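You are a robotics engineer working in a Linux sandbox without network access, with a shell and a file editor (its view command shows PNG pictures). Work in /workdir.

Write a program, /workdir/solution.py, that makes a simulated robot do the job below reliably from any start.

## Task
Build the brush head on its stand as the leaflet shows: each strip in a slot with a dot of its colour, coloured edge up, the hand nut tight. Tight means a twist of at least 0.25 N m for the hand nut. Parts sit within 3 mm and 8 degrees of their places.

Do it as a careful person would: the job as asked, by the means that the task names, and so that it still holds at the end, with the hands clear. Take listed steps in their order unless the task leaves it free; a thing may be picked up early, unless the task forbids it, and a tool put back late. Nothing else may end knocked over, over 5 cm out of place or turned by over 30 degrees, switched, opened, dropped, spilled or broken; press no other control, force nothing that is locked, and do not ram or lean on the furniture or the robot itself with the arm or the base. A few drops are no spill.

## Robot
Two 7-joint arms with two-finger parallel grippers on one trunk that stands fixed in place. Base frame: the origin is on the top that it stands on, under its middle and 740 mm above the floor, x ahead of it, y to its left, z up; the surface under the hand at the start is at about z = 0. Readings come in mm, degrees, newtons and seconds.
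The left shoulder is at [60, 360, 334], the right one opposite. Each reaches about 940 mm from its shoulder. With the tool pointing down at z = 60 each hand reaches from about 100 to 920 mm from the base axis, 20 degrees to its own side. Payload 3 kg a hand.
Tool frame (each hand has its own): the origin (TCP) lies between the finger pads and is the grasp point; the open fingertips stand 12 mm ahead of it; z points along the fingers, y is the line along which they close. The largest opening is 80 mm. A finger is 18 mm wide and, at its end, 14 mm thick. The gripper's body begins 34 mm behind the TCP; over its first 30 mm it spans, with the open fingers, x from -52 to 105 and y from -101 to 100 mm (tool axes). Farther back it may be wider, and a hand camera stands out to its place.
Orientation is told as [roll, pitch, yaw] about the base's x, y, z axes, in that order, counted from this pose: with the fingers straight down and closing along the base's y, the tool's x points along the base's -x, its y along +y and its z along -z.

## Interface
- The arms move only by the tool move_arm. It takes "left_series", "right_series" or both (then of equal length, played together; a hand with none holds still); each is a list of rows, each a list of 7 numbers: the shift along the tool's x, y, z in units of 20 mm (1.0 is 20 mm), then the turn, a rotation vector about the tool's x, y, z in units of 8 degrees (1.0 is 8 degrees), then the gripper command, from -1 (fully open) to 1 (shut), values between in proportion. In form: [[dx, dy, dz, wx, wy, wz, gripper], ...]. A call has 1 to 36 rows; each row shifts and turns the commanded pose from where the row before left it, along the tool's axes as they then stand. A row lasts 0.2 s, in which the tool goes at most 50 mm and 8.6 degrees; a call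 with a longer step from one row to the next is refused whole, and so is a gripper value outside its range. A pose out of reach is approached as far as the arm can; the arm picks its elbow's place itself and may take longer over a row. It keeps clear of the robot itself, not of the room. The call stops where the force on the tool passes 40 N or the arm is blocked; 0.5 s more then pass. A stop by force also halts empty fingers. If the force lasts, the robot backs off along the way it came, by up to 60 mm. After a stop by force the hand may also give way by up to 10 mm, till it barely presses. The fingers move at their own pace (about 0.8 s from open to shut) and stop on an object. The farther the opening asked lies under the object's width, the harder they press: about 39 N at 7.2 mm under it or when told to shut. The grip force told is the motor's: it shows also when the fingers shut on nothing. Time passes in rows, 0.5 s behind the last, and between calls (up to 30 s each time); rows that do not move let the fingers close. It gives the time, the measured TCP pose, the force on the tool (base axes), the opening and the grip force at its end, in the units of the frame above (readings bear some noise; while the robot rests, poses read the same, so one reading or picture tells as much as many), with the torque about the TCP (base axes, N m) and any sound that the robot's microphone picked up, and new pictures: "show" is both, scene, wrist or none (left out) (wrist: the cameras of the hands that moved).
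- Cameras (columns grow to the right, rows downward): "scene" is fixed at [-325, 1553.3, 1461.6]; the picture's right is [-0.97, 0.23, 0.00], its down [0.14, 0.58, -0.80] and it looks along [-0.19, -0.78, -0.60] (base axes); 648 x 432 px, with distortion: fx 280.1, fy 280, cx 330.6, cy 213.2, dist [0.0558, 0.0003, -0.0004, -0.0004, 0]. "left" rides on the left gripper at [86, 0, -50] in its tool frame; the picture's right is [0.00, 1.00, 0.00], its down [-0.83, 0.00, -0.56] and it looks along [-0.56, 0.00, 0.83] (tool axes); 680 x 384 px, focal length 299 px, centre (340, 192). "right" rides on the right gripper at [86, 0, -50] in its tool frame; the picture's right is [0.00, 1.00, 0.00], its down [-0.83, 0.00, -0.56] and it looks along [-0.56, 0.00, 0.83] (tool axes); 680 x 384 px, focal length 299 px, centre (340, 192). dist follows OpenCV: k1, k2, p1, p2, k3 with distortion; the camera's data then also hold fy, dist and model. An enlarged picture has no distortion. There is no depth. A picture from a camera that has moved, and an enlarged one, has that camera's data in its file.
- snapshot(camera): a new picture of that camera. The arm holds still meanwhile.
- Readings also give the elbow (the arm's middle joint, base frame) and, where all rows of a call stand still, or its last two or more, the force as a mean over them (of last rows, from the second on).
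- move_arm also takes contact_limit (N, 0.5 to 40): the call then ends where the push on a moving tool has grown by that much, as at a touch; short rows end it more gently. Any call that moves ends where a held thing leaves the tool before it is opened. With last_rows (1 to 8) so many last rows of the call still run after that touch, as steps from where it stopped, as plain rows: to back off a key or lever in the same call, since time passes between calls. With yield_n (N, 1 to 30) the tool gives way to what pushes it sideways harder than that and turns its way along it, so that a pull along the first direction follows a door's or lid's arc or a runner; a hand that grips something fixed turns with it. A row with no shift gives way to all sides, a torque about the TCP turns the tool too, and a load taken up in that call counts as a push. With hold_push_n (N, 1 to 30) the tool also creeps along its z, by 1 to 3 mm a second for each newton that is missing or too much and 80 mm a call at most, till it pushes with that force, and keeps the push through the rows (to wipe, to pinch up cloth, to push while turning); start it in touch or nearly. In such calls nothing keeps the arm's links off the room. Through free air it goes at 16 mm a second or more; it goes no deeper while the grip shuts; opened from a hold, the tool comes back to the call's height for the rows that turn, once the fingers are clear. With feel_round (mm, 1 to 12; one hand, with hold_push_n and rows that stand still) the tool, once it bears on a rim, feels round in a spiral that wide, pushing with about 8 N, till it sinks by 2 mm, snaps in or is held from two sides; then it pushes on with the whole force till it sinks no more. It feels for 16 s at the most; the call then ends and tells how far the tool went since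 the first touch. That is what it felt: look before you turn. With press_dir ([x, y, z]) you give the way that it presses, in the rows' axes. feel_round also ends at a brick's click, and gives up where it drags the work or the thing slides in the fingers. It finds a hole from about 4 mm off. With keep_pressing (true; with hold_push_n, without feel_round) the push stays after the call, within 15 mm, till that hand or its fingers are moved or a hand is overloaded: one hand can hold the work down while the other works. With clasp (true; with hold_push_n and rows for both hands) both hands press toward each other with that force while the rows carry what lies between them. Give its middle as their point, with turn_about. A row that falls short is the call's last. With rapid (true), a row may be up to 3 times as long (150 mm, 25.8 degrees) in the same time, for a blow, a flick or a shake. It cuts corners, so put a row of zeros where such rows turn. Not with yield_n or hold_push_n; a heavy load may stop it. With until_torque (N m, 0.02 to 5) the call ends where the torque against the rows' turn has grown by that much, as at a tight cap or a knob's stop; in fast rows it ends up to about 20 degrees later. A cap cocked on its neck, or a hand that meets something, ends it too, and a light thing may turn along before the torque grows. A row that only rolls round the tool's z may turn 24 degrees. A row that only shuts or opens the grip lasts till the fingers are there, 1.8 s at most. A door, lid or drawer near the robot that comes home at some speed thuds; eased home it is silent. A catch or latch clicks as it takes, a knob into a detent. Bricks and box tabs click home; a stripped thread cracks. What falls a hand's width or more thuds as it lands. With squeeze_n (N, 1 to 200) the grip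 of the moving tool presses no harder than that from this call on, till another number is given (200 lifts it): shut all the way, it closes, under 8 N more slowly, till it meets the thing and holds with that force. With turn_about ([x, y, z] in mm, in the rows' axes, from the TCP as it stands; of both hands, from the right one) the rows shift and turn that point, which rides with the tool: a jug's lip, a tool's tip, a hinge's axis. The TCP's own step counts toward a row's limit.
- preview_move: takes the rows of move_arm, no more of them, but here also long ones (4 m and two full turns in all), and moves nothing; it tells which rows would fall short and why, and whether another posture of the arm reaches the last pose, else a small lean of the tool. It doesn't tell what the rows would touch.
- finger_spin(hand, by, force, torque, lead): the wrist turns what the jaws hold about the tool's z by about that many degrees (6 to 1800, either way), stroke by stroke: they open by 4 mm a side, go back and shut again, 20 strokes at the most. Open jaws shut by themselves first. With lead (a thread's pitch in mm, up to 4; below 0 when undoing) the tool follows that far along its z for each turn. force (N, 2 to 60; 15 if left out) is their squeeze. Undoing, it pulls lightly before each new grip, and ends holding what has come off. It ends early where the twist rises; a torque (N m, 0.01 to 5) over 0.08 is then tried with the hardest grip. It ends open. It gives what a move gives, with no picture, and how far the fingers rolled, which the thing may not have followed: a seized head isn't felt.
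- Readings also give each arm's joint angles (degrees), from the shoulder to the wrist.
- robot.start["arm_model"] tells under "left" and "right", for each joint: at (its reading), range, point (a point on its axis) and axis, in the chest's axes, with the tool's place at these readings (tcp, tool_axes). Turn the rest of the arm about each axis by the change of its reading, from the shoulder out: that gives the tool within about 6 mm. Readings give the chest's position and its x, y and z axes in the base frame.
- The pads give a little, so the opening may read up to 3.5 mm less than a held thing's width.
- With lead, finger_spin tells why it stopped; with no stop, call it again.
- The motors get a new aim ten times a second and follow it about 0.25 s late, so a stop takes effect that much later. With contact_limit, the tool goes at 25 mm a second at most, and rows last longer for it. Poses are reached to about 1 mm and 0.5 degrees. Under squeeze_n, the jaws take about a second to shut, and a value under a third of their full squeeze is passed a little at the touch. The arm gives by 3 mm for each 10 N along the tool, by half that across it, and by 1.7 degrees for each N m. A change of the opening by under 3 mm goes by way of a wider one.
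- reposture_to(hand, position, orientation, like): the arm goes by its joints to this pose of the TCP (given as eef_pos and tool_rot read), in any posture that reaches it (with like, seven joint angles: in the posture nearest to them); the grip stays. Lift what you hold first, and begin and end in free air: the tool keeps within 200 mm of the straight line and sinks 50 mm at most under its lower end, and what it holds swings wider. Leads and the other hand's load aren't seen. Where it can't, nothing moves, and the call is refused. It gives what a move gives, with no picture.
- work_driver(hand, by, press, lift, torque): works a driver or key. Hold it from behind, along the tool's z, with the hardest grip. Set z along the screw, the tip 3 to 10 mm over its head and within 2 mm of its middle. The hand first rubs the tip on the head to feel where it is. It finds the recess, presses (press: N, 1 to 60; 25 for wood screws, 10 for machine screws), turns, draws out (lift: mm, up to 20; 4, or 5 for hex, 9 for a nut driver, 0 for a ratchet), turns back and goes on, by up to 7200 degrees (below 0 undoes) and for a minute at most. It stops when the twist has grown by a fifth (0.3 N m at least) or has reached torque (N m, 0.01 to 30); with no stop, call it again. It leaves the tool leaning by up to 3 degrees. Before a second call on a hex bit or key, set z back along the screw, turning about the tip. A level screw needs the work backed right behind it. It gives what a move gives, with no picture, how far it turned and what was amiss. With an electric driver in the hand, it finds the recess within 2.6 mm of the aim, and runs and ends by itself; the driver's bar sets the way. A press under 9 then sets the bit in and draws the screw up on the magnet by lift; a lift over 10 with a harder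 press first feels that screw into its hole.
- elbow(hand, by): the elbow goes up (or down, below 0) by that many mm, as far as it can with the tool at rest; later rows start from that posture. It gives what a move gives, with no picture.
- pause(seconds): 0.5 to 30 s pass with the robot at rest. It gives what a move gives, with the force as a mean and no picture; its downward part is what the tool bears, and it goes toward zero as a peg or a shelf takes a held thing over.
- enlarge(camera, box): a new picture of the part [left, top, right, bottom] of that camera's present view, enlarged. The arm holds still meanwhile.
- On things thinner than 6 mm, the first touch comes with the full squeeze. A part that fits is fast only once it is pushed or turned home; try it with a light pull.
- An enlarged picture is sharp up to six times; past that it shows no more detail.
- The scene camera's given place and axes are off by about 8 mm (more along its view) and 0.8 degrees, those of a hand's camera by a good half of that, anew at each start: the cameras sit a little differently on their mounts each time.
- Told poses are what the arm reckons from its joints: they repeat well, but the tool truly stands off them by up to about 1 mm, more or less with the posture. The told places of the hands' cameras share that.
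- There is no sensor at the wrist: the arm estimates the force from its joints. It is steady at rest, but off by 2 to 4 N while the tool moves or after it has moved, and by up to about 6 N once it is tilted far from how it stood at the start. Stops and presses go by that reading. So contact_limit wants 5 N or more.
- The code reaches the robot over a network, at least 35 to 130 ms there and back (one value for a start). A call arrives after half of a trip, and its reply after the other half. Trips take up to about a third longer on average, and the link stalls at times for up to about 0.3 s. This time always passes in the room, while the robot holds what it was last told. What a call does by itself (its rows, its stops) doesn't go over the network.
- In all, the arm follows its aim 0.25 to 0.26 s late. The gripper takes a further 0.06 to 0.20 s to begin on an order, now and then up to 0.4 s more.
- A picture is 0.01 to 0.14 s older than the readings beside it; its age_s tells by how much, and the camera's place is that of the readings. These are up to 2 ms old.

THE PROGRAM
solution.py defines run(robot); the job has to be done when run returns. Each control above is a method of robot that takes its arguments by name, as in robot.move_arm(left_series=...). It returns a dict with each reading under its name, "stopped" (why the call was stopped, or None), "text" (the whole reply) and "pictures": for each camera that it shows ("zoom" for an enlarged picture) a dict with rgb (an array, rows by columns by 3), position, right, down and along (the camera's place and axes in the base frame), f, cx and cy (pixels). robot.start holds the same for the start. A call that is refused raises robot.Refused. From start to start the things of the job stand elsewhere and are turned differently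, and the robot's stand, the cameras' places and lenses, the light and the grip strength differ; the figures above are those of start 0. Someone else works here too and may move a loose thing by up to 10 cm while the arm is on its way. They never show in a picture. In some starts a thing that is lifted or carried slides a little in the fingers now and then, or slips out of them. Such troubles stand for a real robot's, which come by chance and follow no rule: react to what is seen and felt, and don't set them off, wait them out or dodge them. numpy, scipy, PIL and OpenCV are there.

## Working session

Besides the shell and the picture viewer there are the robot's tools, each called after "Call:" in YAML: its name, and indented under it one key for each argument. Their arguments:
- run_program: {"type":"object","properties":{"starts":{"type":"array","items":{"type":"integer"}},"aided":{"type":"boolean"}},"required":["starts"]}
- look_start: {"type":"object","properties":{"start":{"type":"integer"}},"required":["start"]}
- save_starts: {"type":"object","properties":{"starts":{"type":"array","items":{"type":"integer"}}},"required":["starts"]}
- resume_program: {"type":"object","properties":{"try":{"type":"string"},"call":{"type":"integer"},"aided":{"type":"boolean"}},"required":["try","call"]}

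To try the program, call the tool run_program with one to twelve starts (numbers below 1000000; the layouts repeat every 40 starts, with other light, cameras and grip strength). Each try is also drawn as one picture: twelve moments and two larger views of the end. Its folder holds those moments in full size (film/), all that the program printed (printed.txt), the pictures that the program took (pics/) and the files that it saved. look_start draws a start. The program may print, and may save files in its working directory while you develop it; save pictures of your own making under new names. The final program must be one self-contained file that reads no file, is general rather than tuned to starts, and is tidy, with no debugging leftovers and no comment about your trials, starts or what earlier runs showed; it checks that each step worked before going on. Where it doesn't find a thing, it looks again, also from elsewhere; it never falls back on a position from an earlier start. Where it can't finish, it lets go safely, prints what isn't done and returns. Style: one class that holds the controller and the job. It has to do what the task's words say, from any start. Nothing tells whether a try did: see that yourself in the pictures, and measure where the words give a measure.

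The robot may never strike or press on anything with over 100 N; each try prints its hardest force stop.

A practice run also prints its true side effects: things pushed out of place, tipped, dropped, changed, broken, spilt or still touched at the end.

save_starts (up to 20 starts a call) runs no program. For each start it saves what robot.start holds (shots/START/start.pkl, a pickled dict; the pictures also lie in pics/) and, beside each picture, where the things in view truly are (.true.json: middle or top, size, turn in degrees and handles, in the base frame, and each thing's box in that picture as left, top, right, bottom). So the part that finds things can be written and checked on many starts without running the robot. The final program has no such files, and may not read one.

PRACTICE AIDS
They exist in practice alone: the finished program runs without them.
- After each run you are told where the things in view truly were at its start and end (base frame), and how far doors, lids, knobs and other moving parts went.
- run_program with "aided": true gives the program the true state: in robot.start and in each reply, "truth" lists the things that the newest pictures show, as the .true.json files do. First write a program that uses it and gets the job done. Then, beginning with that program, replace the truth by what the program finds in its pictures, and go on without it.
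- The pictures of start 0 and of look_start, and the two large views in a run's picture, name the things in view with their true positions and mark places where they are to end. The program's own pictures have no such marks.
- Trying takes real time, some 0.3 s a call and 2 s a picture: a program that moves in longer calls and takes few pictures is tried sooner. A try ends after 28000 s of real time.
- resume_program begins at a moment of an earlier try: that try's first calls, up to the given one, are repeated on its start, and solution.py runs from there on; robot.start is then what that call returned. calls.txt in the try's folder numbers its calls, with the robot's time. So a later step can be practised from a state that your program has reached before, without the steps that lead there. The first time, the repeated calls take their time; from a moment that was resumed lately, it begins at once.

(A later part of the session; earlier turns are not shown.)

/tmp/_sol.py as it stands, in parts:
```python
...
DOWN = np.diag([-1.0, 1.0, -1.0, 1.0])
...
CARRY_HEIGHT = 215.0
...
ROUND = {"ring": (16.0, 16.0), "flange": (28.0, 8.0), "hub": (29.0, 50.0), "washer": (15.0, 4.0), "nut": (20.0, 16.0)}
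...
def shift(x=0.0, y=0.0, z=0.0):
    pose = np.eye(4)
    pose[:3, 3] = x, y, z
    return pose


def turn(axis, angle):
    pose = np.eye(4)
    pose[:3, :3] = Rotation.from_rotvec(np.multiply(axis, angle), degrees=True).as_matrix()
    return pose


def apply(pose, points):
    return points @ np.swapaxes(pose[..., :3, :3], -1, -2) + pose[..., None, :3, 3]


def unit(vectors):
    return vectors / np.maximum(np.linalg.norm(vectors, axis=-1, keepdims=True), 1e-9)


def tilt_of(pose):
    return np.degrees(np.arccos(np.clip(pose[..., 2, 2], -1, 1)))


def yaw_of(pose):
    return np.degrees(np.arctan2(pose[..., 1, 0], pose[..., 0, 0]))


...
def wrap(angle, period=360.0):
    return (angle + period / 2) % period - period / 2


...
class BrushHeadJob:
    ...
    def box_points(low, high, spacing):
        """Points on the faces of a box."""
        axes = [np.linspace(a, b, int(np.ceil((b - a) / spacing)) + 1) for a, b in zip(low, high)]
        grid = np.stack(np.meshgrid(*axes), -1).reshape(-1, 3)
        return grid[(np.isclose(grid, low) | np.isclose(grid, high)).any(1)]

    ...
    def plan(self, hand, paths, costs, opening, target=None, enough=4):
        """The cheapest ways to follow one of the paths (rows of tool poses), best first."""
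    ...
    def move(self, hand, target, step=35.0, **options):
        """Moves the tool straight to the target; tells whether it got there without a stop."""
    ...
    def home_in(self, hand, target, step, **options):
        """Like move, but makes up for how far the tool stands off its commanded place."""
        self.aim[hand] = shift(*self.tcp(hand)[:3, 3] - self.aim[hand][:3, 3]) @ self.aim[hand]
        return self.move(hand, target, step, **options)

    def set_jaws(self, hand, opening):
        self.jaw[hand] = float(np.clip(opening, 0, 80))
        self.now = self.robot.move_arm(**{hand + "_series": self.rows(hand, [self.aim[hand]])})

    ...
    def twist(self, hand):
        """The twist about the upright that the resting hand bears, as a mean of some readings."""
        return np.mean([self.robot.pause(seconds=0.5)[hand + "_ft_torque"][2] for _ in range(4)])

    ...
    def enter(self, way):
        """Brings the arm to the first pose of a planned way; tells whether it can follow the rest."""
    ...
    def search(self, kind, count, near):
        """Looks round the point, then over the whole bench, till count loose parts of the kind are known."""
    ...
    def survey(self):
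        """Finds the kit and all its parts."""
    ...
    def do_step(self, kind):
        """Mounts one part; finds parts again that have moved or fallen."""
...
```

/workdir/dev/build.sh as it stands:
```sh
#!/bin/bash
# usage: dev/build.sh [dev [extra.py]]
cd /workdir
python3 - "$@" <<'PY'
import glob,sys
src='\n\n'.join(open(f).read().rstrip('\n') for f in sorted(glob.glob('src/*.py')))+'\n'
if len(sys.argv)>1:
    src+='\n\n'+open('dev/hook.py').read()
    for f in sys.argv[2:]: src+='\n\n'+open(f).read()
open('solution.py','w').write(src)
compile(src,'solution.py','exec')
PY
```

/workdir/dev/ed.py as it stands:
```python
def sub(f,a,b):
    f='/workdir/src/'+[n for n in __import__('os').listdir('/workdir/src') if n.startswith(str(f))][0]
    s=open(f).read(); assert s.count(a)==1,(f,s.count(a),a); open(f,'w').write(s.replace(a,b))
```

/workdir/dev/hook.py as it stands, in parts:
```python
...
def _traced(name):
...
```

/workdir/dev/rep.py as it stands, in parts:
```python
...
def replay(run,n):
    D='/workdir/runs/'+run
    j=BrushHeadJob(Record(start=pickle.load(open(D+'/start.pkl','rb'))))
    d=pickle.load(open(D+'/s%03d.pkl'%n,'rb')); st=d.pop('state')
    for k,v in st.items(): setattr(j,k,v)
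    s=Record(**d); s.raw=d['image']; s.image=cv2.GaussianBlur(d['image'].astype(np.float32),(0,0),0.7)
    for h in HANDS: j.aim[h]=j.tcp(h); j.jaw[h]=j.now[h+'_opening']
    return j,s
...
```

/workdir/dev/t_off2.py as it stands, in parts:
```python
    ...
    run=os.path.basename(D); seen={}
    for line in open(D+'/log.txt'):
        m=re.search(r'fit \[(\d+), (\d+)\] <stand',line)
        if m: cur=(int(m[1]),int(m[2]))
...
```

```bash
cd /workdir && cp -r src dev/src_a && cd dev && cat ed.py && PYTHONPATH=.:$PYTHONPATH python3 - <<'E'
from ed import sub
sub(10,"""        self.nut_twist = 0.0
""","""        self.nut_twist = 0.0
        self.push_yaws = (0, 90, 180, 270)
""")
sub(70,'''    def grip_nut(self, hand, seat):
''','''    def plan_push(self, part):
        """Ways to touch the rim of a seated part with the shut fingertips, each with the yaw of its push on the stand."""
        options = list(product(self.push_yaws, (0, 18, 26, 34), range(0, 360, 90)))
        paths, tips = [], self.box_points((-9, -14, 12), (9, 14, 12), 9)
        for yaw, lean, roll in options:
            frame, tool = part.pose @ turn(Z, yaw_of(self.stand.pose) + yaw - yaw_of(part.pose)), turn(Y, -lean) @ turn(Z, roll) @ DOWN
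            ahead, _, height = max(apply(tool, tips), key=lambda point: point[0])
            touch = shift(-ROUND[part.kind][0] - ahead, 0, -height) @ tool
            beside = frame @ shift(-8) @ touch
            paths.append([shift(z=CARRY_HEIGHT - beside[2, 3]) @ beside, beside, frame @ touch])
        ways = [way for hand in self.builders
                for way in self.plan(hand, paths, [0.1 * lean + 4 * (hand in self.parked) for _, lean, _ in options], 0, part)]
        return [(way, options[way.index][0]) for way in sorted(ways, key=lambda way: way.cost)]

    def push_aside(self, part):
        """Takes up the play of a ring or flange, all to one side, so that their inner rims bear on each other under the nut."""
        for way, yaw in self.plan_push(part):
            hand, (start, beside, touch) = way.hand, way.path
            if not self.enter(way):
                continue
            self.set_jaws(hand, 0)
            reached = self.move(hand, shift(z=25) @ beside, 20) and self.home_in(hand, beside, 4, contact_limit=10)
            if reached:
                self.home_in(hand, shift(*3 * unit(touch[:3, 3] - beside[:3, 3])) @ touch, 0.7, contact_limit=7)
                self.move(hand, beside, 2)
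            self.move(hand, start, 20)
            self.set_jaws(hand, 80)
            if reached:
                self.push_yaws = (yaw,)
                return

    def grip_nut(self, hand, seat):
''')
sub(70,"""                self.do_step(kind)
        except""","""                self.do_step(kind)
                if kind in ("ring", "flange"):
                    self.push_aside(self.built[-1])
        except""")
E
cat > t_push.py <<'E'
from rep import *
import re,glob,os,time
for D in sorted(glob.glob('/workdir/runs/032_start*')):
    run=os.path.basename(D); seen={}
    if not os.path.exists(D+'/log.txt'): continue
    for line in open(D+'/log.txt'):
        m=re.search(r'fit \[(\d+), (\d+)\] <stand',line)
        if m:
            j,_=replay(run,int(m[1])); seen.setdefault(len(j.built),int(m[1]))
    yaws=(0,90,180,270); out=[]
    for n in (1,2,12,13):
        j,_=replay(run,seen[n]); j.held=None; j.push_yaws=yaws; t=time.time()
        w=j.plan_push(j.built[-1])
        if w:
            way,yaw=w[0]; yaws=(yaw,)
            out.append('%d ways %s c%.0f push%d lean%.0f z%.0f %.1fs'%(len(w),way.hand[0],way.cost,yaw,180-tilt_of(way.path[-1]),way.path[-1][2,3],time.time()-t))
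        else: out.append('NONE')
    print(run[4:],' | '.join(out),flush=True)
E
PYTHONPATH=.:$PYTHONPATH timeout 500 python3 t_push.py
```

```text
def sub(f,a,b):
    f='/workdir/src/'+[n for n in __import__('os').listdir('/workdir/src') if n.startswith(str(f))][0]
    s=open(f).read(); assert s.count(a)==1,(f,s.count(a),a); open(f,'w').write(s.replace(a,b))
start1010 4 ways l c7 push180 lean34 z55 0.2s | 4 ways r c3 push180 lean26 z69 0.1s | 8 ways r c2 push180 lean0 z132 0.1s | 8 ways r c0 push180 lean0 z144 0.1s
start1012 2 ways r c21 push0 lean34 z55 0.1s | 4 ways r c12 push0 lean26 z69 0.1s | 8 ways l c3 push0 lean0 z132 0.1s | 8 ways r c0 push0 lean0 z144 0.1s
start1013 3 ways r c8 push180 lean34 z55 0.2s | 2 ways l c3 push180 lean26 z69 0.1s | 8 ways r c2 push180 lean0 z131 0.1s | 8 ways r c0 push180 lean0 z144 0.1s
start1014 4 ways l c7 push180 lean34 z55 0.1s | 4 ways l c3 push180 lean26 z69 0.1s | 8 ways r c2 push180 lean0 z132 0.1s | 8 ways r c0 push180 lean0 z144 0.1s
start1015 4 ways r c7 push180 lean34 z55 0.1s | 4 ways l c3 push180 lean26 z69 0.1s | 8 ways r c2 push180 lean0 z132 0.1s | 8 ways r c0 push180 lean0 z144 0.2s
start1016 4 ways r c7 push180 lean34 z55 0.2s | 4 ways r c3 push180 lean26 z68 0.1s | 8 ways r c2 push180 lean0 z132 0.1s | 8 ways r c0 push180 lean0 z143 0.2s
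start1017 4 ways r c7 push180 lean34 z54 0.1s | 4 ways r c3 push180 lean26 z69 0.1s | 8 ways l c2 push180 lean0 z132 0.1s | 8 ways r c0 push180 lean0 z143 0.2s
start1018 4 ways l c8 push180 lean34 z55 0.2s | 2 ways r c3 push180 lean26 z69 0.1s | 8 ways r c2 push180 lean0 z132 0.1s | 8 ways r c0 push180 lean0 z144 0.1s
start1019 4 ways l c7 push180 lean34 z54 0.2s | 4 ways r c4 push180 lean26 z69 0.1s | 8 ways r c3 push180 lean0 z132 0.1s | 8 ways r c0 push180 lean0 z144 0.1s
start1020 4 ways r c8 push180 lean34 z55 0.1s | 2 ways l c3 push180 lean26 z69 0.1s | 8 ways r c2 push180 lean0 z132 0.1s | 8 ways r c0 push180 lean0 z145 0.2s
start1021 4 ways r c7 push180 lean34 z54 0.1s | 4 ways r c3 push180 lean26 z69 0.1s | 8 ways l c2 push180 lean0 z131 0.1s | 8 ways r c0 push180 lean0 z143 0.2s
start1022 4 ways l c7 push180 lean34 z55 0.1s | 4 ways r c3 push180 lean26 z69 0.1s | 8 ways l c2 push180 lean0 z132 0.1s | 8 ways r c0 push180 lean0 z144 0.1s
```

```bash
cd /workdir && cat > dev/x_push.py <<'E'
for _n in ('push_aside',): _traced(_n)
class Probe(DevJob):
    def tr(s, hand): return {t['name']: t for t in s.robot.snapshot(camera=hand)['truth']}
    def tighten(s, hand, seat):
        y0 = s.tr(hand)['hand nut']['yaw']
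        r = super().tighten(hand, seat)
        s.set_jaws(hand, 52)
        nut = s.tr(hand)['hand nut']; h = yaw_of(s.aim[hand])
        pose = turn(Z, h + wrap(nut['yaw'] - h, 45) + 180) @ DOWN; pose[:3, 3] = s.aim[hand][:3, 3]
        s.move(hand, pose, 5); s.set_jaws(hand, 0)
        print('RESULT nut0', y0, 'z', nut['centre'][2], 'angle', 2160 + wrap(y0 - nut['yaw']), 'twist %.2f' % s.nut_twist, 'grip', s.now[hand + '_gripper_force'], 'push', s.push_yaws, 'back', end=' ')
        for i in range(6):
            s.move(hand, s.aim[hand] @ turn(Z, -1.2)); print('%.2f' % s.twist(hand), end=' ')
        print()
        s.set_jaws(hand, 54)
        raise KeyboardInterrupt
    def run(s):
        s.survey()
        try:
            for kind in ('ring', 'flange', 'hub', 'flange', 'ring', 'washer', 'nut'):
                s.do_step(kind)
                if kind in ('ring', 'flange'): s.push_aside(s.built[-1])
        except KeyboardInterrupt: pass
DevJob = Probe
E
dev/build.sh dev dev/x_push.py
```

```text
(no output)
```

Call:
run_program:
  starts: [1,2,3,4,12,13,14,17,19,25]
  aided: true

```text
start 1: the program ran to its end; ended at 829 s after 521 calls; force stops 0; side effects: none; picture: runs/046_start1/film.png
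truly, at the start (base frame, mm): slotted hub middle [249.0, 58.0, 37.0], turned -84.0 degrees; spacer ring middle [461.0, 29.0, 20.0], turned 79.0 degrees; blue brush strip middle [318.0, -65.0, 37.0], turned -90.0 degrees; red brush strip middle [362.0, 255.0, 37.0], turned -90.0 degrees; blue brush strip middle [362.0, -65.0, 37.0], turned -90.0 degrees; red brush strip middle [406.0, 255.0, 37.0], turned -90.0 degrees; blue brush strip middle [406.0, -65.0, 37.0], turned -90.0 degrees; red brush strip middle [450.0, 255.0, 37.0], turned -90.0 degrees; blue brush strip middle [450.0, -65.0, 37.0], turned -90.0 degrees; hand nut middle [169.0, -103.0, 8.0], turned 161.0 degrees; leaflet middle [599.0, 153.0, 133.0], turned -90.0 degrees; cup hinge middle [470.0, -245.0, 31.0], turned -90.0 degrees; cup hinge middle [470.0, -325.0, 31.0], turned -90.0 degrees; door rail middle [315.0, -252.0, 9.0], turned 0.0 degrees; door rail middle [315.0, -328.0, 9.0], turned 0.0 degrees; dressing stand middle [365.0, 95.0, 85.0], turned -90.0 degrees
truly, at the end (base frame, mm): slotted hub middle [365.0, 95.0, 91.0], turned 0.0 degrees; end flange middle [364.0, 95.0, 62.0], turned 103.0 degrees; spacer ring middle [365.0, 95.0, 132.0], turned 65.0 degrees; end flange middle [365.0, 95.0, 120.0], turned -86.0 degrees; red brush strip middle [318.0, 255.0, 37.0], turned -90.0 degrees; blue brush strip middle [318.0, -65.0, 37.0], turned -90.0 degrees; red brush strip middle [362.0, 255.0, 37.0], turned -90.0 degrees; blue brush strip middle [362.0, -65.0, 37.0], turned -90.0 degrees; red brush strip middle [406.0, 255.0, 37.0], turned -90.0 degrees; blue brush strip middle [406.0, -65.0, 37.0], turned -90.0 degrees; red brush strip middle [450.0, 255.0, 37.0], turned -90.0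 degrees; blue brush strip middle [450.0, -65.0, 37.0], turned -90.0 degrees; thick washer middle [365.0, 95.0, 142.0], turned -112.0 degrees; hand nut middle [366.0, 95.0, 152.0], turned 18.0 degrees; dressing stand middle [366.0, 95.0, 85.0], turned -90.0 degrees; brush head kit board middle [340.0, 95.0, 12.0], turned -90.0 degrees
RESULT nut0 -22.0 z 152.0 angle 2127.0 twist 0.59 grip 37.0 push (180,) back -0.18 -0.13 -0.15 -0.19 -0.26 -0.17 
t=829 calls=521 shots=86 cpu=51

start 2: the program ran to its end; ended at 988 s after 630 calls; force stops 1, the hardest at 40 N; side effects: none; picture: runs/046_start2/film.png
truly, at the start (base frame, mm): slotted hub middle [232.0, 363.0, 31.0], turned 44.0 degrees; spacer ring middle [193.0, 49.0, 8.0], turned 144.0 degrees; end flange middle [407.0, 349.0, 12.0], turned -15.0 degrees; spacer ring middle [491.0, -49.0, 15.0], turned -99.0 degrees; end flange middle [407.0, -195.0, 16.0], turned 162.0 degrees; red brush strip middle [318.0, 205.0, 37.0], turned -90.0 degrees; blue brush strip middle [318.0, -115.0, 37.0], turned -90.0 degrees; red brush strip middle [362.0, 205.0, 37.0], turned -90.0 degrees; blue brush strip middle [362.0, -115.0, 37.0], turned -90.0 degrees; red brush strip middle [406.0, 205.0, 37.0], turned -90.0 degrees; blue brush strip middle [406.0, -115.0, 37.0], turned -90.0 degrees; red brush strip middle [450.0, 205.0, 37.0], turned -90.0 degrees; blue brush strip middle [450.0, -115.0, 37.0], turned -90.0 degrees; thick washer middle [250.0, 90.0, 22.0], turned -90.0 degrees; hand nut middle [152.0, -134.0, 8.0], turned 156.0 degrees; leaflet middle [611.0, 84.0, 133.0], turned -89.0 degrees
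truly, at the end (base frame, mm): slotted hub middle [365.0, 45.0, 91.0], turned 84.0 degrees; end flange middle [364.0, 44.0, 120.0], turned 49.0 degrees; spacer ring middle [364.0, 44.0, 132.0], turned 109.0 degrees; end flange middle [364.0, 44.0, 62.0], turned 10.0 degrees; red brush strip middle [318.0, 204.0, 37.0], turned -90.0 degrees; blue brush strip middle [318.0, -116.0, 37.0], turned -90.0 degrees; red brush strip middle [362.0, 204.0, 37.0], turned -90.0 degrees; blue brush strip middle [362.0, -116.0, 37.0], turned -90.0 degrees; red brush strip middle [406.0, 204.0, 37.0], turned -90.0 degrees; blue brush strip middle [406.0, -116.0, 37.0], turned -90.0 degrees; red brush strip middle [450.0, 204.0, 37.0], turned -90.0 degrees; blue brush strip middle [450.0, -116.0, 37.0], turned -90.0 degrees; thick washer middle [365.0, 44.0, 142.0], turned -28.0 degrees; hand nut middle [365.0, 44.0, 152.0], turned -158.0 degrees; dressing stand middle [365.0, 44.0, 85.0], turned -95.0 degrees; brush head kit board middle [340.0, 44.0, 12.0], turned -90.0 degrees
RESULT nut0 -172.0 z 152.0 angle 2147.0 twist 0.52 grip 26.7 push (180,) back -0.15 -0.20 -0.10 -0.12 -0.10 -0.20 
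t=988 calls=630 shots=79 cpu=60

start 3: the program ran to its end; ended at 921 s after 562 calls; force stops 0; side effects: none; picture: runs/046_start3/film.png
truly, at the start (base frame, mm): slotted hub middle [439.0, 510.0, 31.0], turned 178.0 degrees; spacer ring middle [284.0, 474.0, 20.0], turned 136.0 degrees; spacer ring middle [258.0, 287.0, 20.0], turned 17.0 degrees; end flange middle [246.0, 162.0, 16.0], turned 23.0 degrees; red brush strip middle [318.0, 355.0, 37.0], turned -90.0 degrees; blue brush strip middle [318.0, 35.0, 37.0], turned -90.0 degrees; red brush strip middle [362.0, 355.0, 37.0], turned -90.0 degrees; blue brush strip middle [362.0, 35.0, 37.0], turned -90.0 degrees; red brush strip middle [406.0, 355.0, 37.0], turned -90.0 degrees; blue brush strip middle [406.0, 35.0, 37.0], turned -90.0 degrees; red brush strip middle [450.0, 355.0, 37.0], turned -90.0 degrees; blue brush strip middle [450.0, 35.0, 37.0], turned -90.0 degrees; leaflet middle [604.0, 177.0, 133.0], turned -92.0 degrees; dressing stand middle [365.0, 195.0, 85.0], turned -90.0 degrees; cup hinge middle [470.0, -145.0, 31.0], turned -90.0 degrees; brush head kit board middle [340.0, 195.0, 12.0], turned -90.0 degrees
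truly, at the end (base frame, mm): slotted hub middle [365.0, 194.0, 91.0], turned -92.0 degrees; spacer ring middle [364.0, 195.0, 132.0], turned 53.0 degrees; end flange middle [364.0, 195.0, 120.0], turned 33.0 degrees; spacer ring middle [365.0, 195.0, 50.0], turned -132.0 degrees; end flange middle [364.0, 194.0, 62.0], turned 7.0 degrees; red brush strip middle [318.0, 355.0, 37.0], turned -90.0 degrees; blue brush strip middle [318.0, 35.0, 37.0], turned -90.0 degrees; red brush strip middle [362.0, 355.0, 37.0], turned -90.0 degrees; blue brush strip middle [362.0, 35.0, 37.0], turned -90.0 degrees; red brush strip middle [406.0, 355.0, 37.0], turned -90.0 degrees; blue brush strip middle [406.0, 35.0, 37.0], turned -90.0 degrees; red brush strip middle [450.0, 355.0, 37.0], turned -90.0 degrees; blue brush strip middle [450.0, 35.0, 37.0], turned -90.0 degrees; thick washer middle [365.0, 194.0, 142.0], turned -2.0 degrees; hand nut middle [365.0, 195.0, 152.0], turned 96.0 degrees; dressing stand middle [365.0, 195.0, 85.0], turned -92.0 degrees
RESULT nut0 68.0 z 152.0 angle 2137.0 twist 0.41 grip 38.7 push (180,) back -0.28 -0.34 -0.25 -0.18 -0.23 -0.23 
t=921 calls=562 shots=72 cpu=41

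start 4: the program ran to its end; ended at 775 s after 441 calls; force stops 0; side effects: none; picture: runs/046_start4/film.png
truly, at the start (base frame, mm): slotted hub middle [154.0, 178.0, 25.0], turned -50.0 degrees; end flange middle [311.0, 368.0, 16.0], turned -123.0 degrees; spacer ring middle [202.0, -14.0, 16.0], turned -66.0 degrees; end flange middle [141.0, -157.0, 4.0], turned -19.0 degrees; red brush strip middle [318.0, 255.0, 37.0], turned -90.0 degrees; blue brush strip middle [318.0, -65.0, 37.0], turned -90.0 degrees; red brush strip middle [362.0, 255.0, 37.0], turned -90.0 degrees; blue brush strip middle [362.0, -65.0, 37.0], turned -90.0 degrees; red brush strip middle [406.0, 255.0, 37.0], turned -90.0 degrees; blue brush strip middle [406.0, -65.0, 37.0], turned -90.0 degrees; red brush strip middle [450.0, 255.0, 37.0], turned -90.0 degrees; blue brush strip middle [450.0, -65.0, 37.0], turned -90.0 degrees; hand nut middle [266.0, -116.0, 20.0], turned -86.0 degrees; cup hinge middle [470.0, -245.0, 31.0], turned -90.0 degrees; leaflet middle [597.0, 200.0, 133.0], turned -89.0 degrees; cup hinge middle [470.0, -325.0, 31.0], turned -90.0 degrees
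truly, at the end (base frame, mm): slotted hub middle [365.0, 95.0, 91.0], turned -2.0 degrees; spacer ring middle [363.0, 95.0, 132.0], turned 102.0 degrees; end flange middle [363.0, 95.0, 120.0], turned 114.0 degrees; end flange middle [363.0, 95.0, 62.0], turned -79.0 degrees; red brush strip middle [318.0, 255.0, 37.0], turned -90.0 degrees; blue brush strip middle [318.0, -65.0, 37.0], turned -90.0 degrees; red brush strip middle [362.0, 255.0, 37.0], turned -90.0 degrees; blue brush strip middle [362.0, -65.0, 37.0], turned -90.0 degrees; red brush strip middle [406.0, 255.0, 37.0], turned -90.0 degrees; blue brush strip middle [406.0, -65.0, 37.0], turned -90.0 degrees; red brush strip middle [450.0, 255.0, 37.0], turned -90.0 degrees; blue brush strip middle [450.0, -65.0, 37.0], turned -90.0 degrees; thick washer middle [365.0, 95.0, 142.0], turned 120.0 degrees; hand nut middle [364.0, 95.0, 152.0], turned -57.0 degrees; dressing stand middle [364.0, 95.0, 85.0], turned -91.0 degrees; brush head kit board middle [340.0, 95.0, 12.0], turned -90.0 degrees
RESULT nut0 -82.0 z 152.0 angle 2136.0 twist 0.73 grip 43.5 push (180,) back -0.18 -0.00 -0.20 -0.06 0.01 -0.15 
t=775 calls=441 shots=72 cpu=40

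start 12: the program ran to its end; ended at 902 s after 557 calls; force stops 0; side effects: none; picture: runs/046_start12/film.png
truly, at the start (base frame, mm): slotted hub middle [486.0, 367.0, 33.0], turned 177.0 degrees; spacer ring middle [151.0, -31.0, 8.0], turned -113.0 degrees; end flange middle [76.0, 125.0, 4.0], turned -136.0 degrees; spacer ring middle [202.0, -127.0, 16.0], turned -116.0 degrees; end flange middle [297.0, -157.0, 16.0], turned -71.0 degrees; red brush strip middle [318.0, 255.0, 37.0], turned -90.0 degrees; blue brush strip middle [318.0, -65.0, 37.0], turned -90.0 degrees; red brush strip middle [362.0, 255.0, 37.0], turned -90.0 degrees; blue brush strip middle [362.0, -65.0, 37.0], turned -90.0 degrees; red brush strip middle [406.0, 255.0, 37.0], turned -90.0 degrees; blue brush strip middle [406.0, -65.0, 37.0], turned -90.0 degrees; red brush strip middle [450.0, 255.0, 37.0], turned -90.0 degrees; blue brush strip middle [450.0, -65.0, 37.0], turned -90.0 degrees; thick washer middle [250.0, 140.0, 22.0], turned -90.0 degrees; hand nut middle [257.0, 250.0, 20.0], turned 87.0 degrees; cup hinge middle [470.0, -245.0, 31.0], turned -90.0 degrees
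truly, at the end (base frame, mm): slotted hub middle [364.0, 95.0, 91.0], turned 88.0 degrees; spacer ring middle [366.0, 95.0, 50.0], turned 9.0 degrees; end flange middle [366.0, 95.0, 120.0], turned 124.0 degrees; spacer ring middle [366.0, 95.0, 132.0], turned -164.0 degrees; end flange middle [366.0, 95.0, 62.0], turned 90.0 degrees; red brush strip middle [318.0, 255.0, 37.0], turned -90.0 degrees; blue brush strip middle [318.0, -65.0, 37.0], turned -90.0 degrees; red brush strip middle [362.0, 255.0, 37.0], turned -90.0 degrees; blue brush strip middle [362.0, -65.0, 37.0], turned -90.0 degrees; red brush strip middle [406.0, 255.0, 37.0], turned -90.0 degrees; blue brush strip middle [406.0, -65.0, 37.0], turned -90.0 degrees; red brush strip middle [450.0, 255.0, 37.0], turned -90.0 degrees; blue brush strip middle [450.0, -65.0, 37.0], turned -90.0 degrees; thick washer middle [365.0, 95.0, 142.0], turned 128.0 degrees; hand nut middle [365.0, 95.0, 152.0], turned 103.0 degrees; dressing stand middle [365.0, 95.0, 85.0], turned -91.0 degrees
RESULT nut0 68.0 z 152.0 angle 2129.0 twist 0.52 grip 28.6 push (0,) back -0.16 -0.24 -0.24 -0.23 -0.30 -0.28 
t=902 calls=557 shots=70 cpu=40

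start 13: the program ran to its end; ended at 864 s after 463 calls; force stops 0; side effects: none; picture: runs/046_start13/film.png
truly, at the start (base frame, mm): slotted hub middle [350.0, 450.0, 37.0], turned -90.0 degrees; spacer ring middle [431.0, 478.0, 20.0], turned -105.0 degrees; end flange middle [252.0, 502.0, 11.0], turned 69.0 degrees; red brush strip middle [318.0, 355.0, 37.0], turned -90.0 degrees; blue brush strip middle [318.0, 35.0, 37.0], turned -90.0 degrees; red brush strip middle [362.0, 355.0, 37.0], turned -90.0 degrees; blue brush strip middle [362.0, 35.0, 37.0], turned -90.0 degrees; red brush strip middle [406.0, 355.0, 37.0], turned -90.0 degrees; blue brush strip middle [406.0, 35.0, 37.0], turned -90.0 degrees; red brush strip middle [450.0, 355.0, 37.0], turned -90.0 degrees; blue brush strip middle [450.0, 35.0, 37.0], turned -90.0 degrees; hand nut middle [176.0, 282.0, 8.0], turned 13.0 degrees; leaflet middle [601.0, 158.0, 133.0], turned -88.0 degrees; cup hinge middle [470.0, -145.0, 31.0], turned -90.0 degrees; dressing stand middle [365.0, 195.0, 85.0], turned -90.0 degrees; cup hinge middle [470.0, -225.0, 31.0], turned -90.0 degrees
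truly, at the end (base frame, mm): slotted hub middle [363.0, 192.0, 91.0], turned -88.0 degrees; spacer ring middle [362.0, 192.0, 50.0], turned -140.0 degrees; end flange middle [362.0, 192.0, 120.0], turned -49.0 degrees; spacer ring middle [362.0, 192.0, 132.0], turned -173.0 degrees; end flange middle [362.0, 193.0, 62.0], turned 138.0 degrees; red brush strip middle [318.0, 355.0, 37.0], turned -90.0 degrees; blue brush strip middle [318.0, 35.0, 37.0], turned -90.0 degrees; red brush strip middle [362.0, 355.0, 37.0], turned -90.0 degrees; blue brush strip middle [362.0, 35.0, 37.0], turned -90.0 degrees; red brush strip middle [406.0, 355.0, 37.0], turned -90.0 degrees; blue brush strip middle [406.0, 35.0, 37.0], turned -90.0 degrees; red brush strip middle [450.0, 355.0, 37.0], turned -90.0 degrees; blue brush strip middle [450.0, 35.0, 37.0], turned -90.0 degrees; thick washer middle [363.0, 193.0, 142.0], turned 25.0 degrees; hand nut middle [363.0, 192.0, 152.0], turned -109.0 degrees; dressing stand middle [363.0, 192.0, 85.0], turned -88.0 degrees
RESULT nut0 -157.0 z 152.0 angle 2112.0 twist 0.00 grip 27.5 push (180,) back 0.10 0.02 0.08 0.02 -0.00 -0.02 
t=864 calls=463 shots=83 cpu=43

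start 14: the program ran to its end; ended at 853 s after 512 calls; force stops 0; side effects: none; picture: runs/046_start14/film.png
truly, at the start (base frame, mm): slotted hub middle [448.0, 398.0, 34.0], turned 171.0 degrees; spacer ring middle [227.0, 64.0, 20.0], turned -97.0 degrees; end flange middle [229.0, 286.0, 16.0], turned -112.0 degrees; spacer ring middle [211.0, -8.0, 20.0], turned 111.0 degrees; end flange middle [254.0, -84.0, 16.0], turned -109.0 degrees; red brush strip middle [318.0, 255.0, 37.0], turned -90.0 degrees; blue brush strip middle [318.0, -65.0, 37.0], turned -90.0 degrees; red brush strip middle [362.0, 255.0, 37.0], turned -90.0 degrees; blue brush strip middle [362.0, -65.0, 37.0], turned -90.0 degrees; red brush strip middle [406.0, 255.0, 37.0], turned -90.0 degrees; blue brush strip middle [406.0, -65.0, 37.0], turned -90.0 degrees; red brush strip middle [450.0, 255.0, 37.0], turned -90.0 degrees; blue brush strip middle [450.0, -65.0, 37.0], turned -90.0 degrees; thick washer middle [250.0, 140.0, 22.0], turned -90.0 degrees; hand nut middle [194.0, 195.0, 10.0], turned 138.0 degrees; leaflet middle [610.0, 98.0, 133.0], turned -89.0 degrees
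truly, at the end (base frame, mm): slotted hub middle [364.0, 94.0, 91.0], turned 179.0 degrees; spacer ring middle [363.0, 95.0, 132.0], turned -72.0 degrees; end flange middle [363.0, 95.0, 120.0], turned -149.0 degrees; end flange middle [363.0, 94.0, 62.0], turned -140.0 degrees; red brush strip middle [318.0, 255.0, 37.0], turned -90.0 degrees; blue brush strip middle [318.0, -65.0, 37.0], turned -90.0 degrees; red brush strip middle [362.0, 255.0, 37.0], turned -90.0 degrees; blue brush strip middle [362.0, -65.0, 37.0], turned -90.0 degrees; red brush strip middle [406.0, 255.0, 37.0], turned -90.0 degrees; blue brush strip middle [406.0, -65.0, 37.0], turned -90.0 degrees; blue brush strip middle [450.0, -65.0, 37.0], turned -90.0 degrees; thick washer middle [364.0, 95.0, 142.0], turned -120.0 degrees; hand nut middle [364.0, 95.0, 152.0], turned -131.0 degrees; dressing stand middle [364.0, 95.0, 85.0], turned -91.0 degrees; brush head kit board middle [340.0, 95.0, 12.0], turned -90.0 degrees; leaflet middle [610.0, 98.0, 133.0], turned -89.0 degrees
RESULT nut0 -173.0 z 152.0 angle 2124.0 twist 0.60 grip 41.1 push (180,) back -0.11 -0.11 -0.07 -0.00 -0.02 0.09 
t=853 calls=512 shots=88 cpu=48

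start 17: the program ran to its end; ended at 795 s after 504 calls; force stops 1, the hardest at 40 N; side effects: none; picture: runs/046_start17/film.png
truly, at the start (base frame, mm): slotted hub middle [362.0, 382.0, 37.0], turned -124.0 degrees; end flange middle [162.0, 220.0, 4.0], turned -35.0 degrees; red brush strip middle [318.0, 255.0, 37.0], turned -90.0 degrees; blue brush strip middle [318.0, -65.0, 37.0], turned -90.0 degrees; blue brush strip middle [362.0, -65.0, 37.0], turned -90.0 degrees; blue brush strip middle [406.0, -65.0, 37.0], turned -90.0 degrees; red brush strip middle [450.0, 255.0, 37.0], turned -90.0 degrees; cup hinge middle [470.0, -245.0, 31.0], turned -90.0 degrees; leaflet middle [613.0, 115.0, 133.0], turned -89.0 degrees; cup hinge middle [470.0, -325.0, 31.0], turned -90.0 degrees; dressing stand middle [365.0, 95.0, 85.0], turned -90.0 degrees; brush head kit board middle [340.0, 95.0, 12.0], turned -90.0 degrees; door rail middle [315.0, -328.0, 9.0], turned 0.0 degrees; plain stile middle [355.0, -404.0, 9.0], turned 0.0 degrees
truly, at the end (base frame, mm): slotted hub middle [364.0, 95.0, 91.0], turned -4.0 degrees; spacer ring middle [363.0, 95.0, 132.0], turned 176.0 degrees; end flange middle [363.0, 95.0, 62.0], turned 14.0 degrees; end flange middle [363.0, 95.0, 120.0], turned -156.0 degrees; red brush strip middle [318.0, 255.0, 37.0], turned -90.0 degrees; blue brush strip middle [318.0, -65.0, 37.0], turned -90.0 degrees; red brush strip middle [362.0, 255.0, 37.0], turned -90.0 degrees; blue brush strip middle [362.0, -65.0, 37.0], turned -90.0 degrees; red brush strip middle [406.0, 255.0, 37.0], turned -90.0 degrees; blue brush strip middle [406.0, -65.0, 37.0], turned -90.0 degrees; red brush strip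 middle [450.0, 255.0, 37.0], turned -90.0 degrees; blue brush strip middle [450.0, -65.0, 37.0], turned -90.0 degrees; thick washer middle [364.0, 95.0, 142.0], turned 53.0 degrees; hand nut middle [364.0, 95.0, 152.0], turned 41.0 degrees; dressing stand middle [364.0, 95.0, 85.0], turned -94.0 degrees; brush head kit board middle [340.0, 95.0, 12.0], turned -90.0 degrees
truly, parts that move: sander head turns from 0 (shut) to 70 (open) degrees: -0 at the start, -0 to -0 on the way, -0 at the end
RESULT nut0 24.0 z 152.0 angle 2143.0 twist 0.59 grip 25.8 push (180,) back -0.04 0.19 0.08 0.33 0.23 0.29 
t=795 calls=504 shots=74 cpu=43

start 19: the program ran to its end; ended at 943 s after 600 calls; force stops 0; side effects: none; picture: runs/046_start19/film.png
truly, at the start (base frame, mm): slotted hub middle [393.0, 293.0, 37.0], turned 77.0 degrees; spacer ring middle [307.0, 295.0, 20.0], turned 80.0 degrees; end flange middle [518.0, 356.0, 4.0], turned 87.0 degrees; spacer ring middle [187.0, 92.0, 8.0], turned -89.0 degrees; end flange middle [332.0, -235.0, 16.0], turned -52.0 degrees; red brush strip middle [318.0, 205.0, 37.0], turned -90.0 degrees; blue brush strip middle [318.0, -115.0, 37.0], turned -90.0 degrees; red brush strip middle [362.0, 205.0, 37.0], turned -90.0 degrees; blue brush strip middle [362.0, -115.0, 37.0], turned -90.0 degrees; red brush strip middle [406.0, 205.0, 37.0], turned -90.0 degrees; blue brush strip middle [406.0, -115.0, 37.0], turned -90.0 degrees; red brush strip middle [450.0, 205.0, 37.0], turned -90.0 degrees; blue brush strip middle [450.0, -115.0, 37.0], turned -90.0 degrees; thick washer middle [250.0, 90.0, 22.0], turned -90.0 degrees; hand nut middle [195.0, -219.0, 10.0], turned -59.0 degrees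; leaflet middle [608.0, 43.0, 133.0], turned -92.0 degrees
truly, at the end (base frame, mm): slotted hub middle [363.0, 46.0, 91.0], turned -94.0 degrees; spacer ring middle [362.0, 46.0, 132.0], turned 99.0 degrees; end flange middle [363.0, 46.0, 62.0], turned -164.0 degrees; end flange middle [363.0, 46.0, 120.0], turned -11.0 degrees; red brush strip middle [318.0, 205.0, 37.0], turned -90.0 degrees; blue brush strip middle [318.0, -115.0, 37.0], turned -90.0 degrees; red brush strip middle [362.0, 205.0, 37.0], turned -90.0 degrees; blue brush strip middle [362.0, -115.0, 37.0], turned -90.0 degrees; red brush strip middle [406.0, 205.0, 37.0], turned -90.0 degrees; blue brush strip middle [406.0, -115.0, 37.0], turned -90.0 degrees; red brush strip middle [450.0, 205.0, 37.0], turned -90.0 degrees; blue brush strip middle [450.0, -115.0, 37.0], turned -90.0 degrees; thick washer middle [364.0, 46.0, 142.0], turned 91.0 degrees; hand nut middle [364.0, 46.0, 152.0], turned 47.0 degrees; dressing stand middle [364.0, 46.0, 85.0], turned -94.0 degrees; brush head kit board middle [340.0, 45.0, 12.0], turned -90.0 degrees
RESULT nut0 23.0 z 152.0 angle 2136.0 twist 0.45 grip 25.5 push (180,) back -0.07 -0.07 -0.03 -0.01 -0.04 -0.01 
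t=943 calls=600 shots=74 cpu=42

start 25: the program ran to its end; ended at 779 s after 487 calls; force stops 0; side effects: none; picture: runs/046_start25/film.png
truly, at the start (base frame, mm): slotted hub middle [445.0, 366.0, 37.0], turned -155.0 degrees; spacer ring middle [462.0, 68.0, 20.0], turned -105.0 degrees; spacer ring middle [246.0, -99.0, 20.0], turned 179.0 degrees; end flange middle [96.0, -4.0, 4.0], turned -171.0 degrees; blue brush strip middle [318.0, -65.0, 37.0], turned -90.0 degrees; red brush strip middle [362.0, 255.0, 37.0], turned -90.0 degrees; blue brush strip middle [362.0, -65.0, 37.0], turned -90.0 degrees; red brush strip middle [406.0, 255.0, 37.0], turned -90.0 degrees; blue brush strip middle [406.0, -65.0, 37.0], turned -90.0 degrees; red brush strip middle [450.0, 255.0, 37.0], turned -90.0 degrees; blue brush strip middle [450.0, -65.0, 37.0], turned -90.0 degrees; leaflet middle [605.0, 69.0, 133.0], turned -87.0 degrees; cup hinge middle [470.0, -245.0, 31.0], turned -90.0 degrees; cup hinge middle [470.0, -325.0, 31.0], turned -90.0 degrees; dressing stand middle [365.0, 95.0, 85.0], turned -90.0 degrees; brush head kit board middle [340.0, 95.0, 12.0], turned -90.0 degrees
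truly, at the end (base frame, mm): slotted hub middle [365.0, 95.0, 91.0], turned 179.0 degrees; spacer ring middle [364.0, 95.0, 50.0], turned 99.0 degrees; end flange middle [364.0, 95.0, 120.0], turned 92.0 degrees; spacer ring middle [364.0, 95.0, 132.0], turned -176.0 degrees; end flange middle [364.0, 95.0, 62.0], turned 0.0 degrees; red brush strip middle [318.0, 255.0, 37.0], turned -90.0 degrees; blue brush strip middle [318.0, -65.0, 37.0], turned -90.0 degrees; red brush strip middle [362.0, 255.0, 37.0], turned -90.0 degrees; blue brush strip middle [362.0, -65.0, 37.0], turned -90.0 degrees; red brush strip middle [406.0, 255.0, 37.0], turned -90.0 degrees; blue brush strip middle [406.0, -65.0, 37.0], turned -90.0 degrees; red brush strip middle [450.0, 255.0, 37.0], turned -90.0 degrees; blue brush strip middle [450.0, -65.0, 37.0], turned -90.0 degrees; thick washer middle [364.0, 95.0, 142.0], turned -60.0 degrees; hand nut middle [365.0, 95.0, 152.0], turned 35.0 degrees; dressing stand middle [365.0, 95.0, 85.0], turned -91.0 degrees
RESULT nut0 8.0 z 152.0 angle 2133.0 twist 0.58 grip 43.8 push (180,) back -0.05 -0.03 -0.07 0.07 0.13 0.04 
t=779 calls=487 shots=74 cpu=46
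```

```bash
cd /workdir; for s in 13 19 25 14 17 2; do echo "== $s"; grep -n "> tighten" runs/046_start$s/log.txt | head -3; sed -n '/> lower_onto \[3[0-9. ]* 15[12]/,$p' runs/046_start$s/log.txt | cut -c1-250 | head -22; done
```

```text
== 13
1294: 597.1  424     > tighten right [365.3 195.1 151.7]
 589.8  418    > lower_onto [365.3 195.1 151.7]
 594.7  423        ! move_arm stopped in row 8 (right hand): the force on the tool changed by as much as was asked; the commanded pose now lies on the row's line, as far along as the tool got [] [365.6, 195.1, 169.5] [-1.2, 0.1, -0.7] 38.8
 597.1  423     = move right [365.3 195.  164.2] 1.80 -> False ([365.6, 195.1, 169.5], [-1.2, 0.1, -0.7]) (0.0s)
 597.1  423    < lower_onto -> True  (0.0s)
 597.1  423    > leave_on_stand <nut [250.5 -45.2  20.4] t0 y-0 s0.94/159> <way right c0 [365.1 195.4 163.9] lean0 yaw180> [365.3 195.1 151.7]
 597.1  424     > tighten right [365.3 195.1 151.7]
 597.1  424      > spin right 1 0.50
 793.2  428         ! finger_spin the grip shut on nothing [] [325.5, 188.5, 161.3] [-1.7, -0.6, -1.6] 0.0
 827.0  428      < spin -> None  (0.2s)
 827.0  428     < tighten -> False  (0.2s)
== 19
1247: 538.9  388     > tighten left [364.7  45.6 152. ]
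 532.3  382    > lower_onto [364.7  45.6 152. ]
 537.1  387        ! move_arm stopped in row 6 (left hand): the force on the tool changed by as much as was asked; the commanded pose now lies on the row's line, as far along as the tool got [] [364.7, 44.9, 169.0] [-0.4, -0.1, 0.2] 37.7
 538.9  387     = move left [364.5  45.3 163.3] 1.80 -> False ([364.7, 44.9, 169.0], [-0.4, -0.1, 0.2]) (0.0s)
 538.9  387    < lower_onto -> True  (0.0s)
 538.9  387    > leave_on_stand <nut [ 251.7 -193.8   20.5] t0 y29 s0.99/159> <way left c0 [365.2  46.  163.4] lean0 yaw134> [364.7  45.6 152. ]
 538.9  388     > tighten left [364.7  45.6 152. ]
 538.9  388      > spin left 1 0.50
 666.9  391         ! finger_spin the twist at the wrist rose to the torque asked for [] [364.7, 45.1, 161.4] [-0.1, -0.1, -0.7] 57.6
 717.7  391      < spin -> None  (0.2s)
 754.0  415      > nut_stands_fast left
 902.5  565      < nut_stands_fast -> True  (0.4s)
 902.5  565     < tighten -> True  (0.7s)
== 25
1231: 514.0  390     > tighten right [364.7  95.1 152.1]
 507.7  384    > lower_onto [364.7  95.1 152.1]
 512.2  389        ! move_arm stopped in row 6 (right hand): the force on the tool changed by as much as was asked; the commanded pose now lies on the row's line, as far along as the tool got [] [364.3, 94.6, 171.4] [0.5, -0.1, 0.4] 38.9
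 514.0  389     = move right [364.1  94.5 165.9] 1.80 -> False ([364.3, 94.6, 171.4], [0.5, -0.1, 0.4]) (0.0s)
 514.0  389    < lower_onto -> True  (0.0s)
 514.0  389    > leave_on_stand <nut [147.6 108.2   8. ] t0 y-3 s0.99/159> <way right c0 [364.5  94.3 166.4] lean2 yaw-150> [364.7  95.1 152.1]
 514.0  390     > tighten right [364.7  95.1 152.1]
 514.0  390      > spin right 1 0.50
 645.5  393         ! finger_spin the twist at the wrist rose to the torque asked for [] [364.8, 95.1, 163.3] [0.6, -1.3, 0.7] 59.4
 682.6  393      < spin -> None  (0.1s)
 688.5  397      > nut_stands_fast right
 739.2  452      < nut_stands_fast -> True  (0.1s)
 739.2  452     < tighten -> True  (0.3s)
== 14
1487: 598.4  460     > tighten left [365.1  94.9 151.7]
 591.9  454    > lower_onto [365.1  94.9 151.7]
 596.6  459        ! move_arm stopped in row 6 (left hand): the force on the tool changed by as much as was asked; the commanded pose now lies on the row's line, as far along as the tool got [] [364.8, 95.3, 169.8] [0.8, -1.1, 0.2] 38.9
 598.4  459     = move left [364.3  95.2 164.3] 1.80 -> False ([364.8, 95.3, 169.8], [0.8, -1.1, 0.2]) (0.0s)
 598.4  459    < lower_onto -> True  (0.0s)
 598.4  459    > leave_on_stand <nut [ 253.  -114.6   20.6] t0 y-120 s0.95/173> <way left c0 [364.4  94.9 164.7] lean0 yaw165> [365.1  94.9 151.7]
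 598.4  460     > tighten left [365.1  94.9 151.7]
 598.4  460      > spin left 1 0.50
 736.5  463         ! finger_spin the twist at the wrist rose to the torque asked for [] [364.6, 94.9, 162.8] [0.7, 0.2, -1.0] 59.8
 804.3  463      < spin -> None  (0.2s)
 808.2  467      > nut_stands_fast left
 813.9  477      < nut_stands_fast -> True  (0.0s)
 813.9  477     < tighten -> True  (0.2s)
== 17
1241: 515.1  387     > tighten left [365.4  95.4 151.7]
 509.0  381    > lower_onto [365.4  95.4 151.7]
 513.4  386        ! move_arm stopped in row 6 (left hand): the force on the tool changed by as much as was asked; the commanded pose now lies on the row's line, as far along as the tool got [] [364.4, 95.3, 168.3] [-2.0, -0.8, 0.9] 38.0
 515.1  386     = move left [364.8  95.1 163. ] 1.80 -> False ([364.4, 95.3, 168.3], [-2.0, -0.8, 0.9]) (0.0s)
 515.1  386    < lower_onto -> True  (0.0s)
 515.1  386    > leave_on_stand <nut [172.1 -28.5   8.1] t0 y-179 s0.95/168> <way left c0 [365.6  95.  162.9] lean0 yaw-46> [365.4  95.4 151.7]
 515.1  387     > tighten left [365.4  95.4 151.7]
 515.1  387      > spin left 1 0.50
 647.2  390         ! finger_spin the twist at the wrist rose to the torque asked for [] [365.7, 95.3, 159.4] [-0.1, 0.2, 0.3] 57.6
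 674.5  390      < spin -> None  (0.1s)
 694.1  405        ! move_arm stopped in row 3 (left hand): the force on the tool passed its limit at 40 N (the readings are from after the stop); the commanded pose is now the measured one [] [364.5, 95.9, 156.6] [-2.1, 1.3, 2.3] 38.0
 707.6  414      > nut_stands_fast left
 757.1  469      < nut_stands_fast -> True  (0.1s)
 757.1  469     < tighten -> True  (0.3s)
== 2
1393: 589.1  418     > tighten left [364.8  44.2 151.8]
 582.9  412    > lower_onto [364.8  44.2 151.8]
 587.5  417        ! move_arm stopped in row 5 (left hand): the force on the tool changed by as much as was asked; the commanded pose now lies on the row's line, as far along as the tool got [] [365.2, 44.5, 168.7] [-1.0, 3.0, 2.1] 38.0
 589.1  417     = move left [365.3  44.1 163.8] 1.80 -> False ([365.2, 44.5, 168.7], [-1.0, 3.0, 2.1]) (0.0s)
 589.1  417    < lower_onto -> True  (0.0s)
 589.1  417    > leave_on_stand <nut [ 152.  -134.6    8.4] t0 y-1 s0.94/159> <way left c0 [364.8  45.2 163.4] lean0 yaw-61> [364.8  44.2 151.8]
 589.1  418     > tighten left [364.8  44.2 151.8]
 589.1  418      > spin left 1 0.50
 720.3  421         ! finger_spin the twist at the wrist rose to the torque asked for [] [364.6, 45.3, 159.1] [-1.2, 0.8, 0.0] 57.8
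 769.4  421      < spin -> None  (0.2s)
 779.5  431        ! move_arm stopped in row 3 (left hand): the force on the tool passed its limit at 40 N (the readings are from after the stop); the commanded pose is now the measured one [] [363.9, 45.2, 157.4] [-1.2, 1.9, 1.7] 39.2
 801.6  445      > nut_stands_fast left
 948.7  595      < nut_stands_fast -> True  (0.5s)
 948.7  595     < tighten -> True  (0.7s)
```

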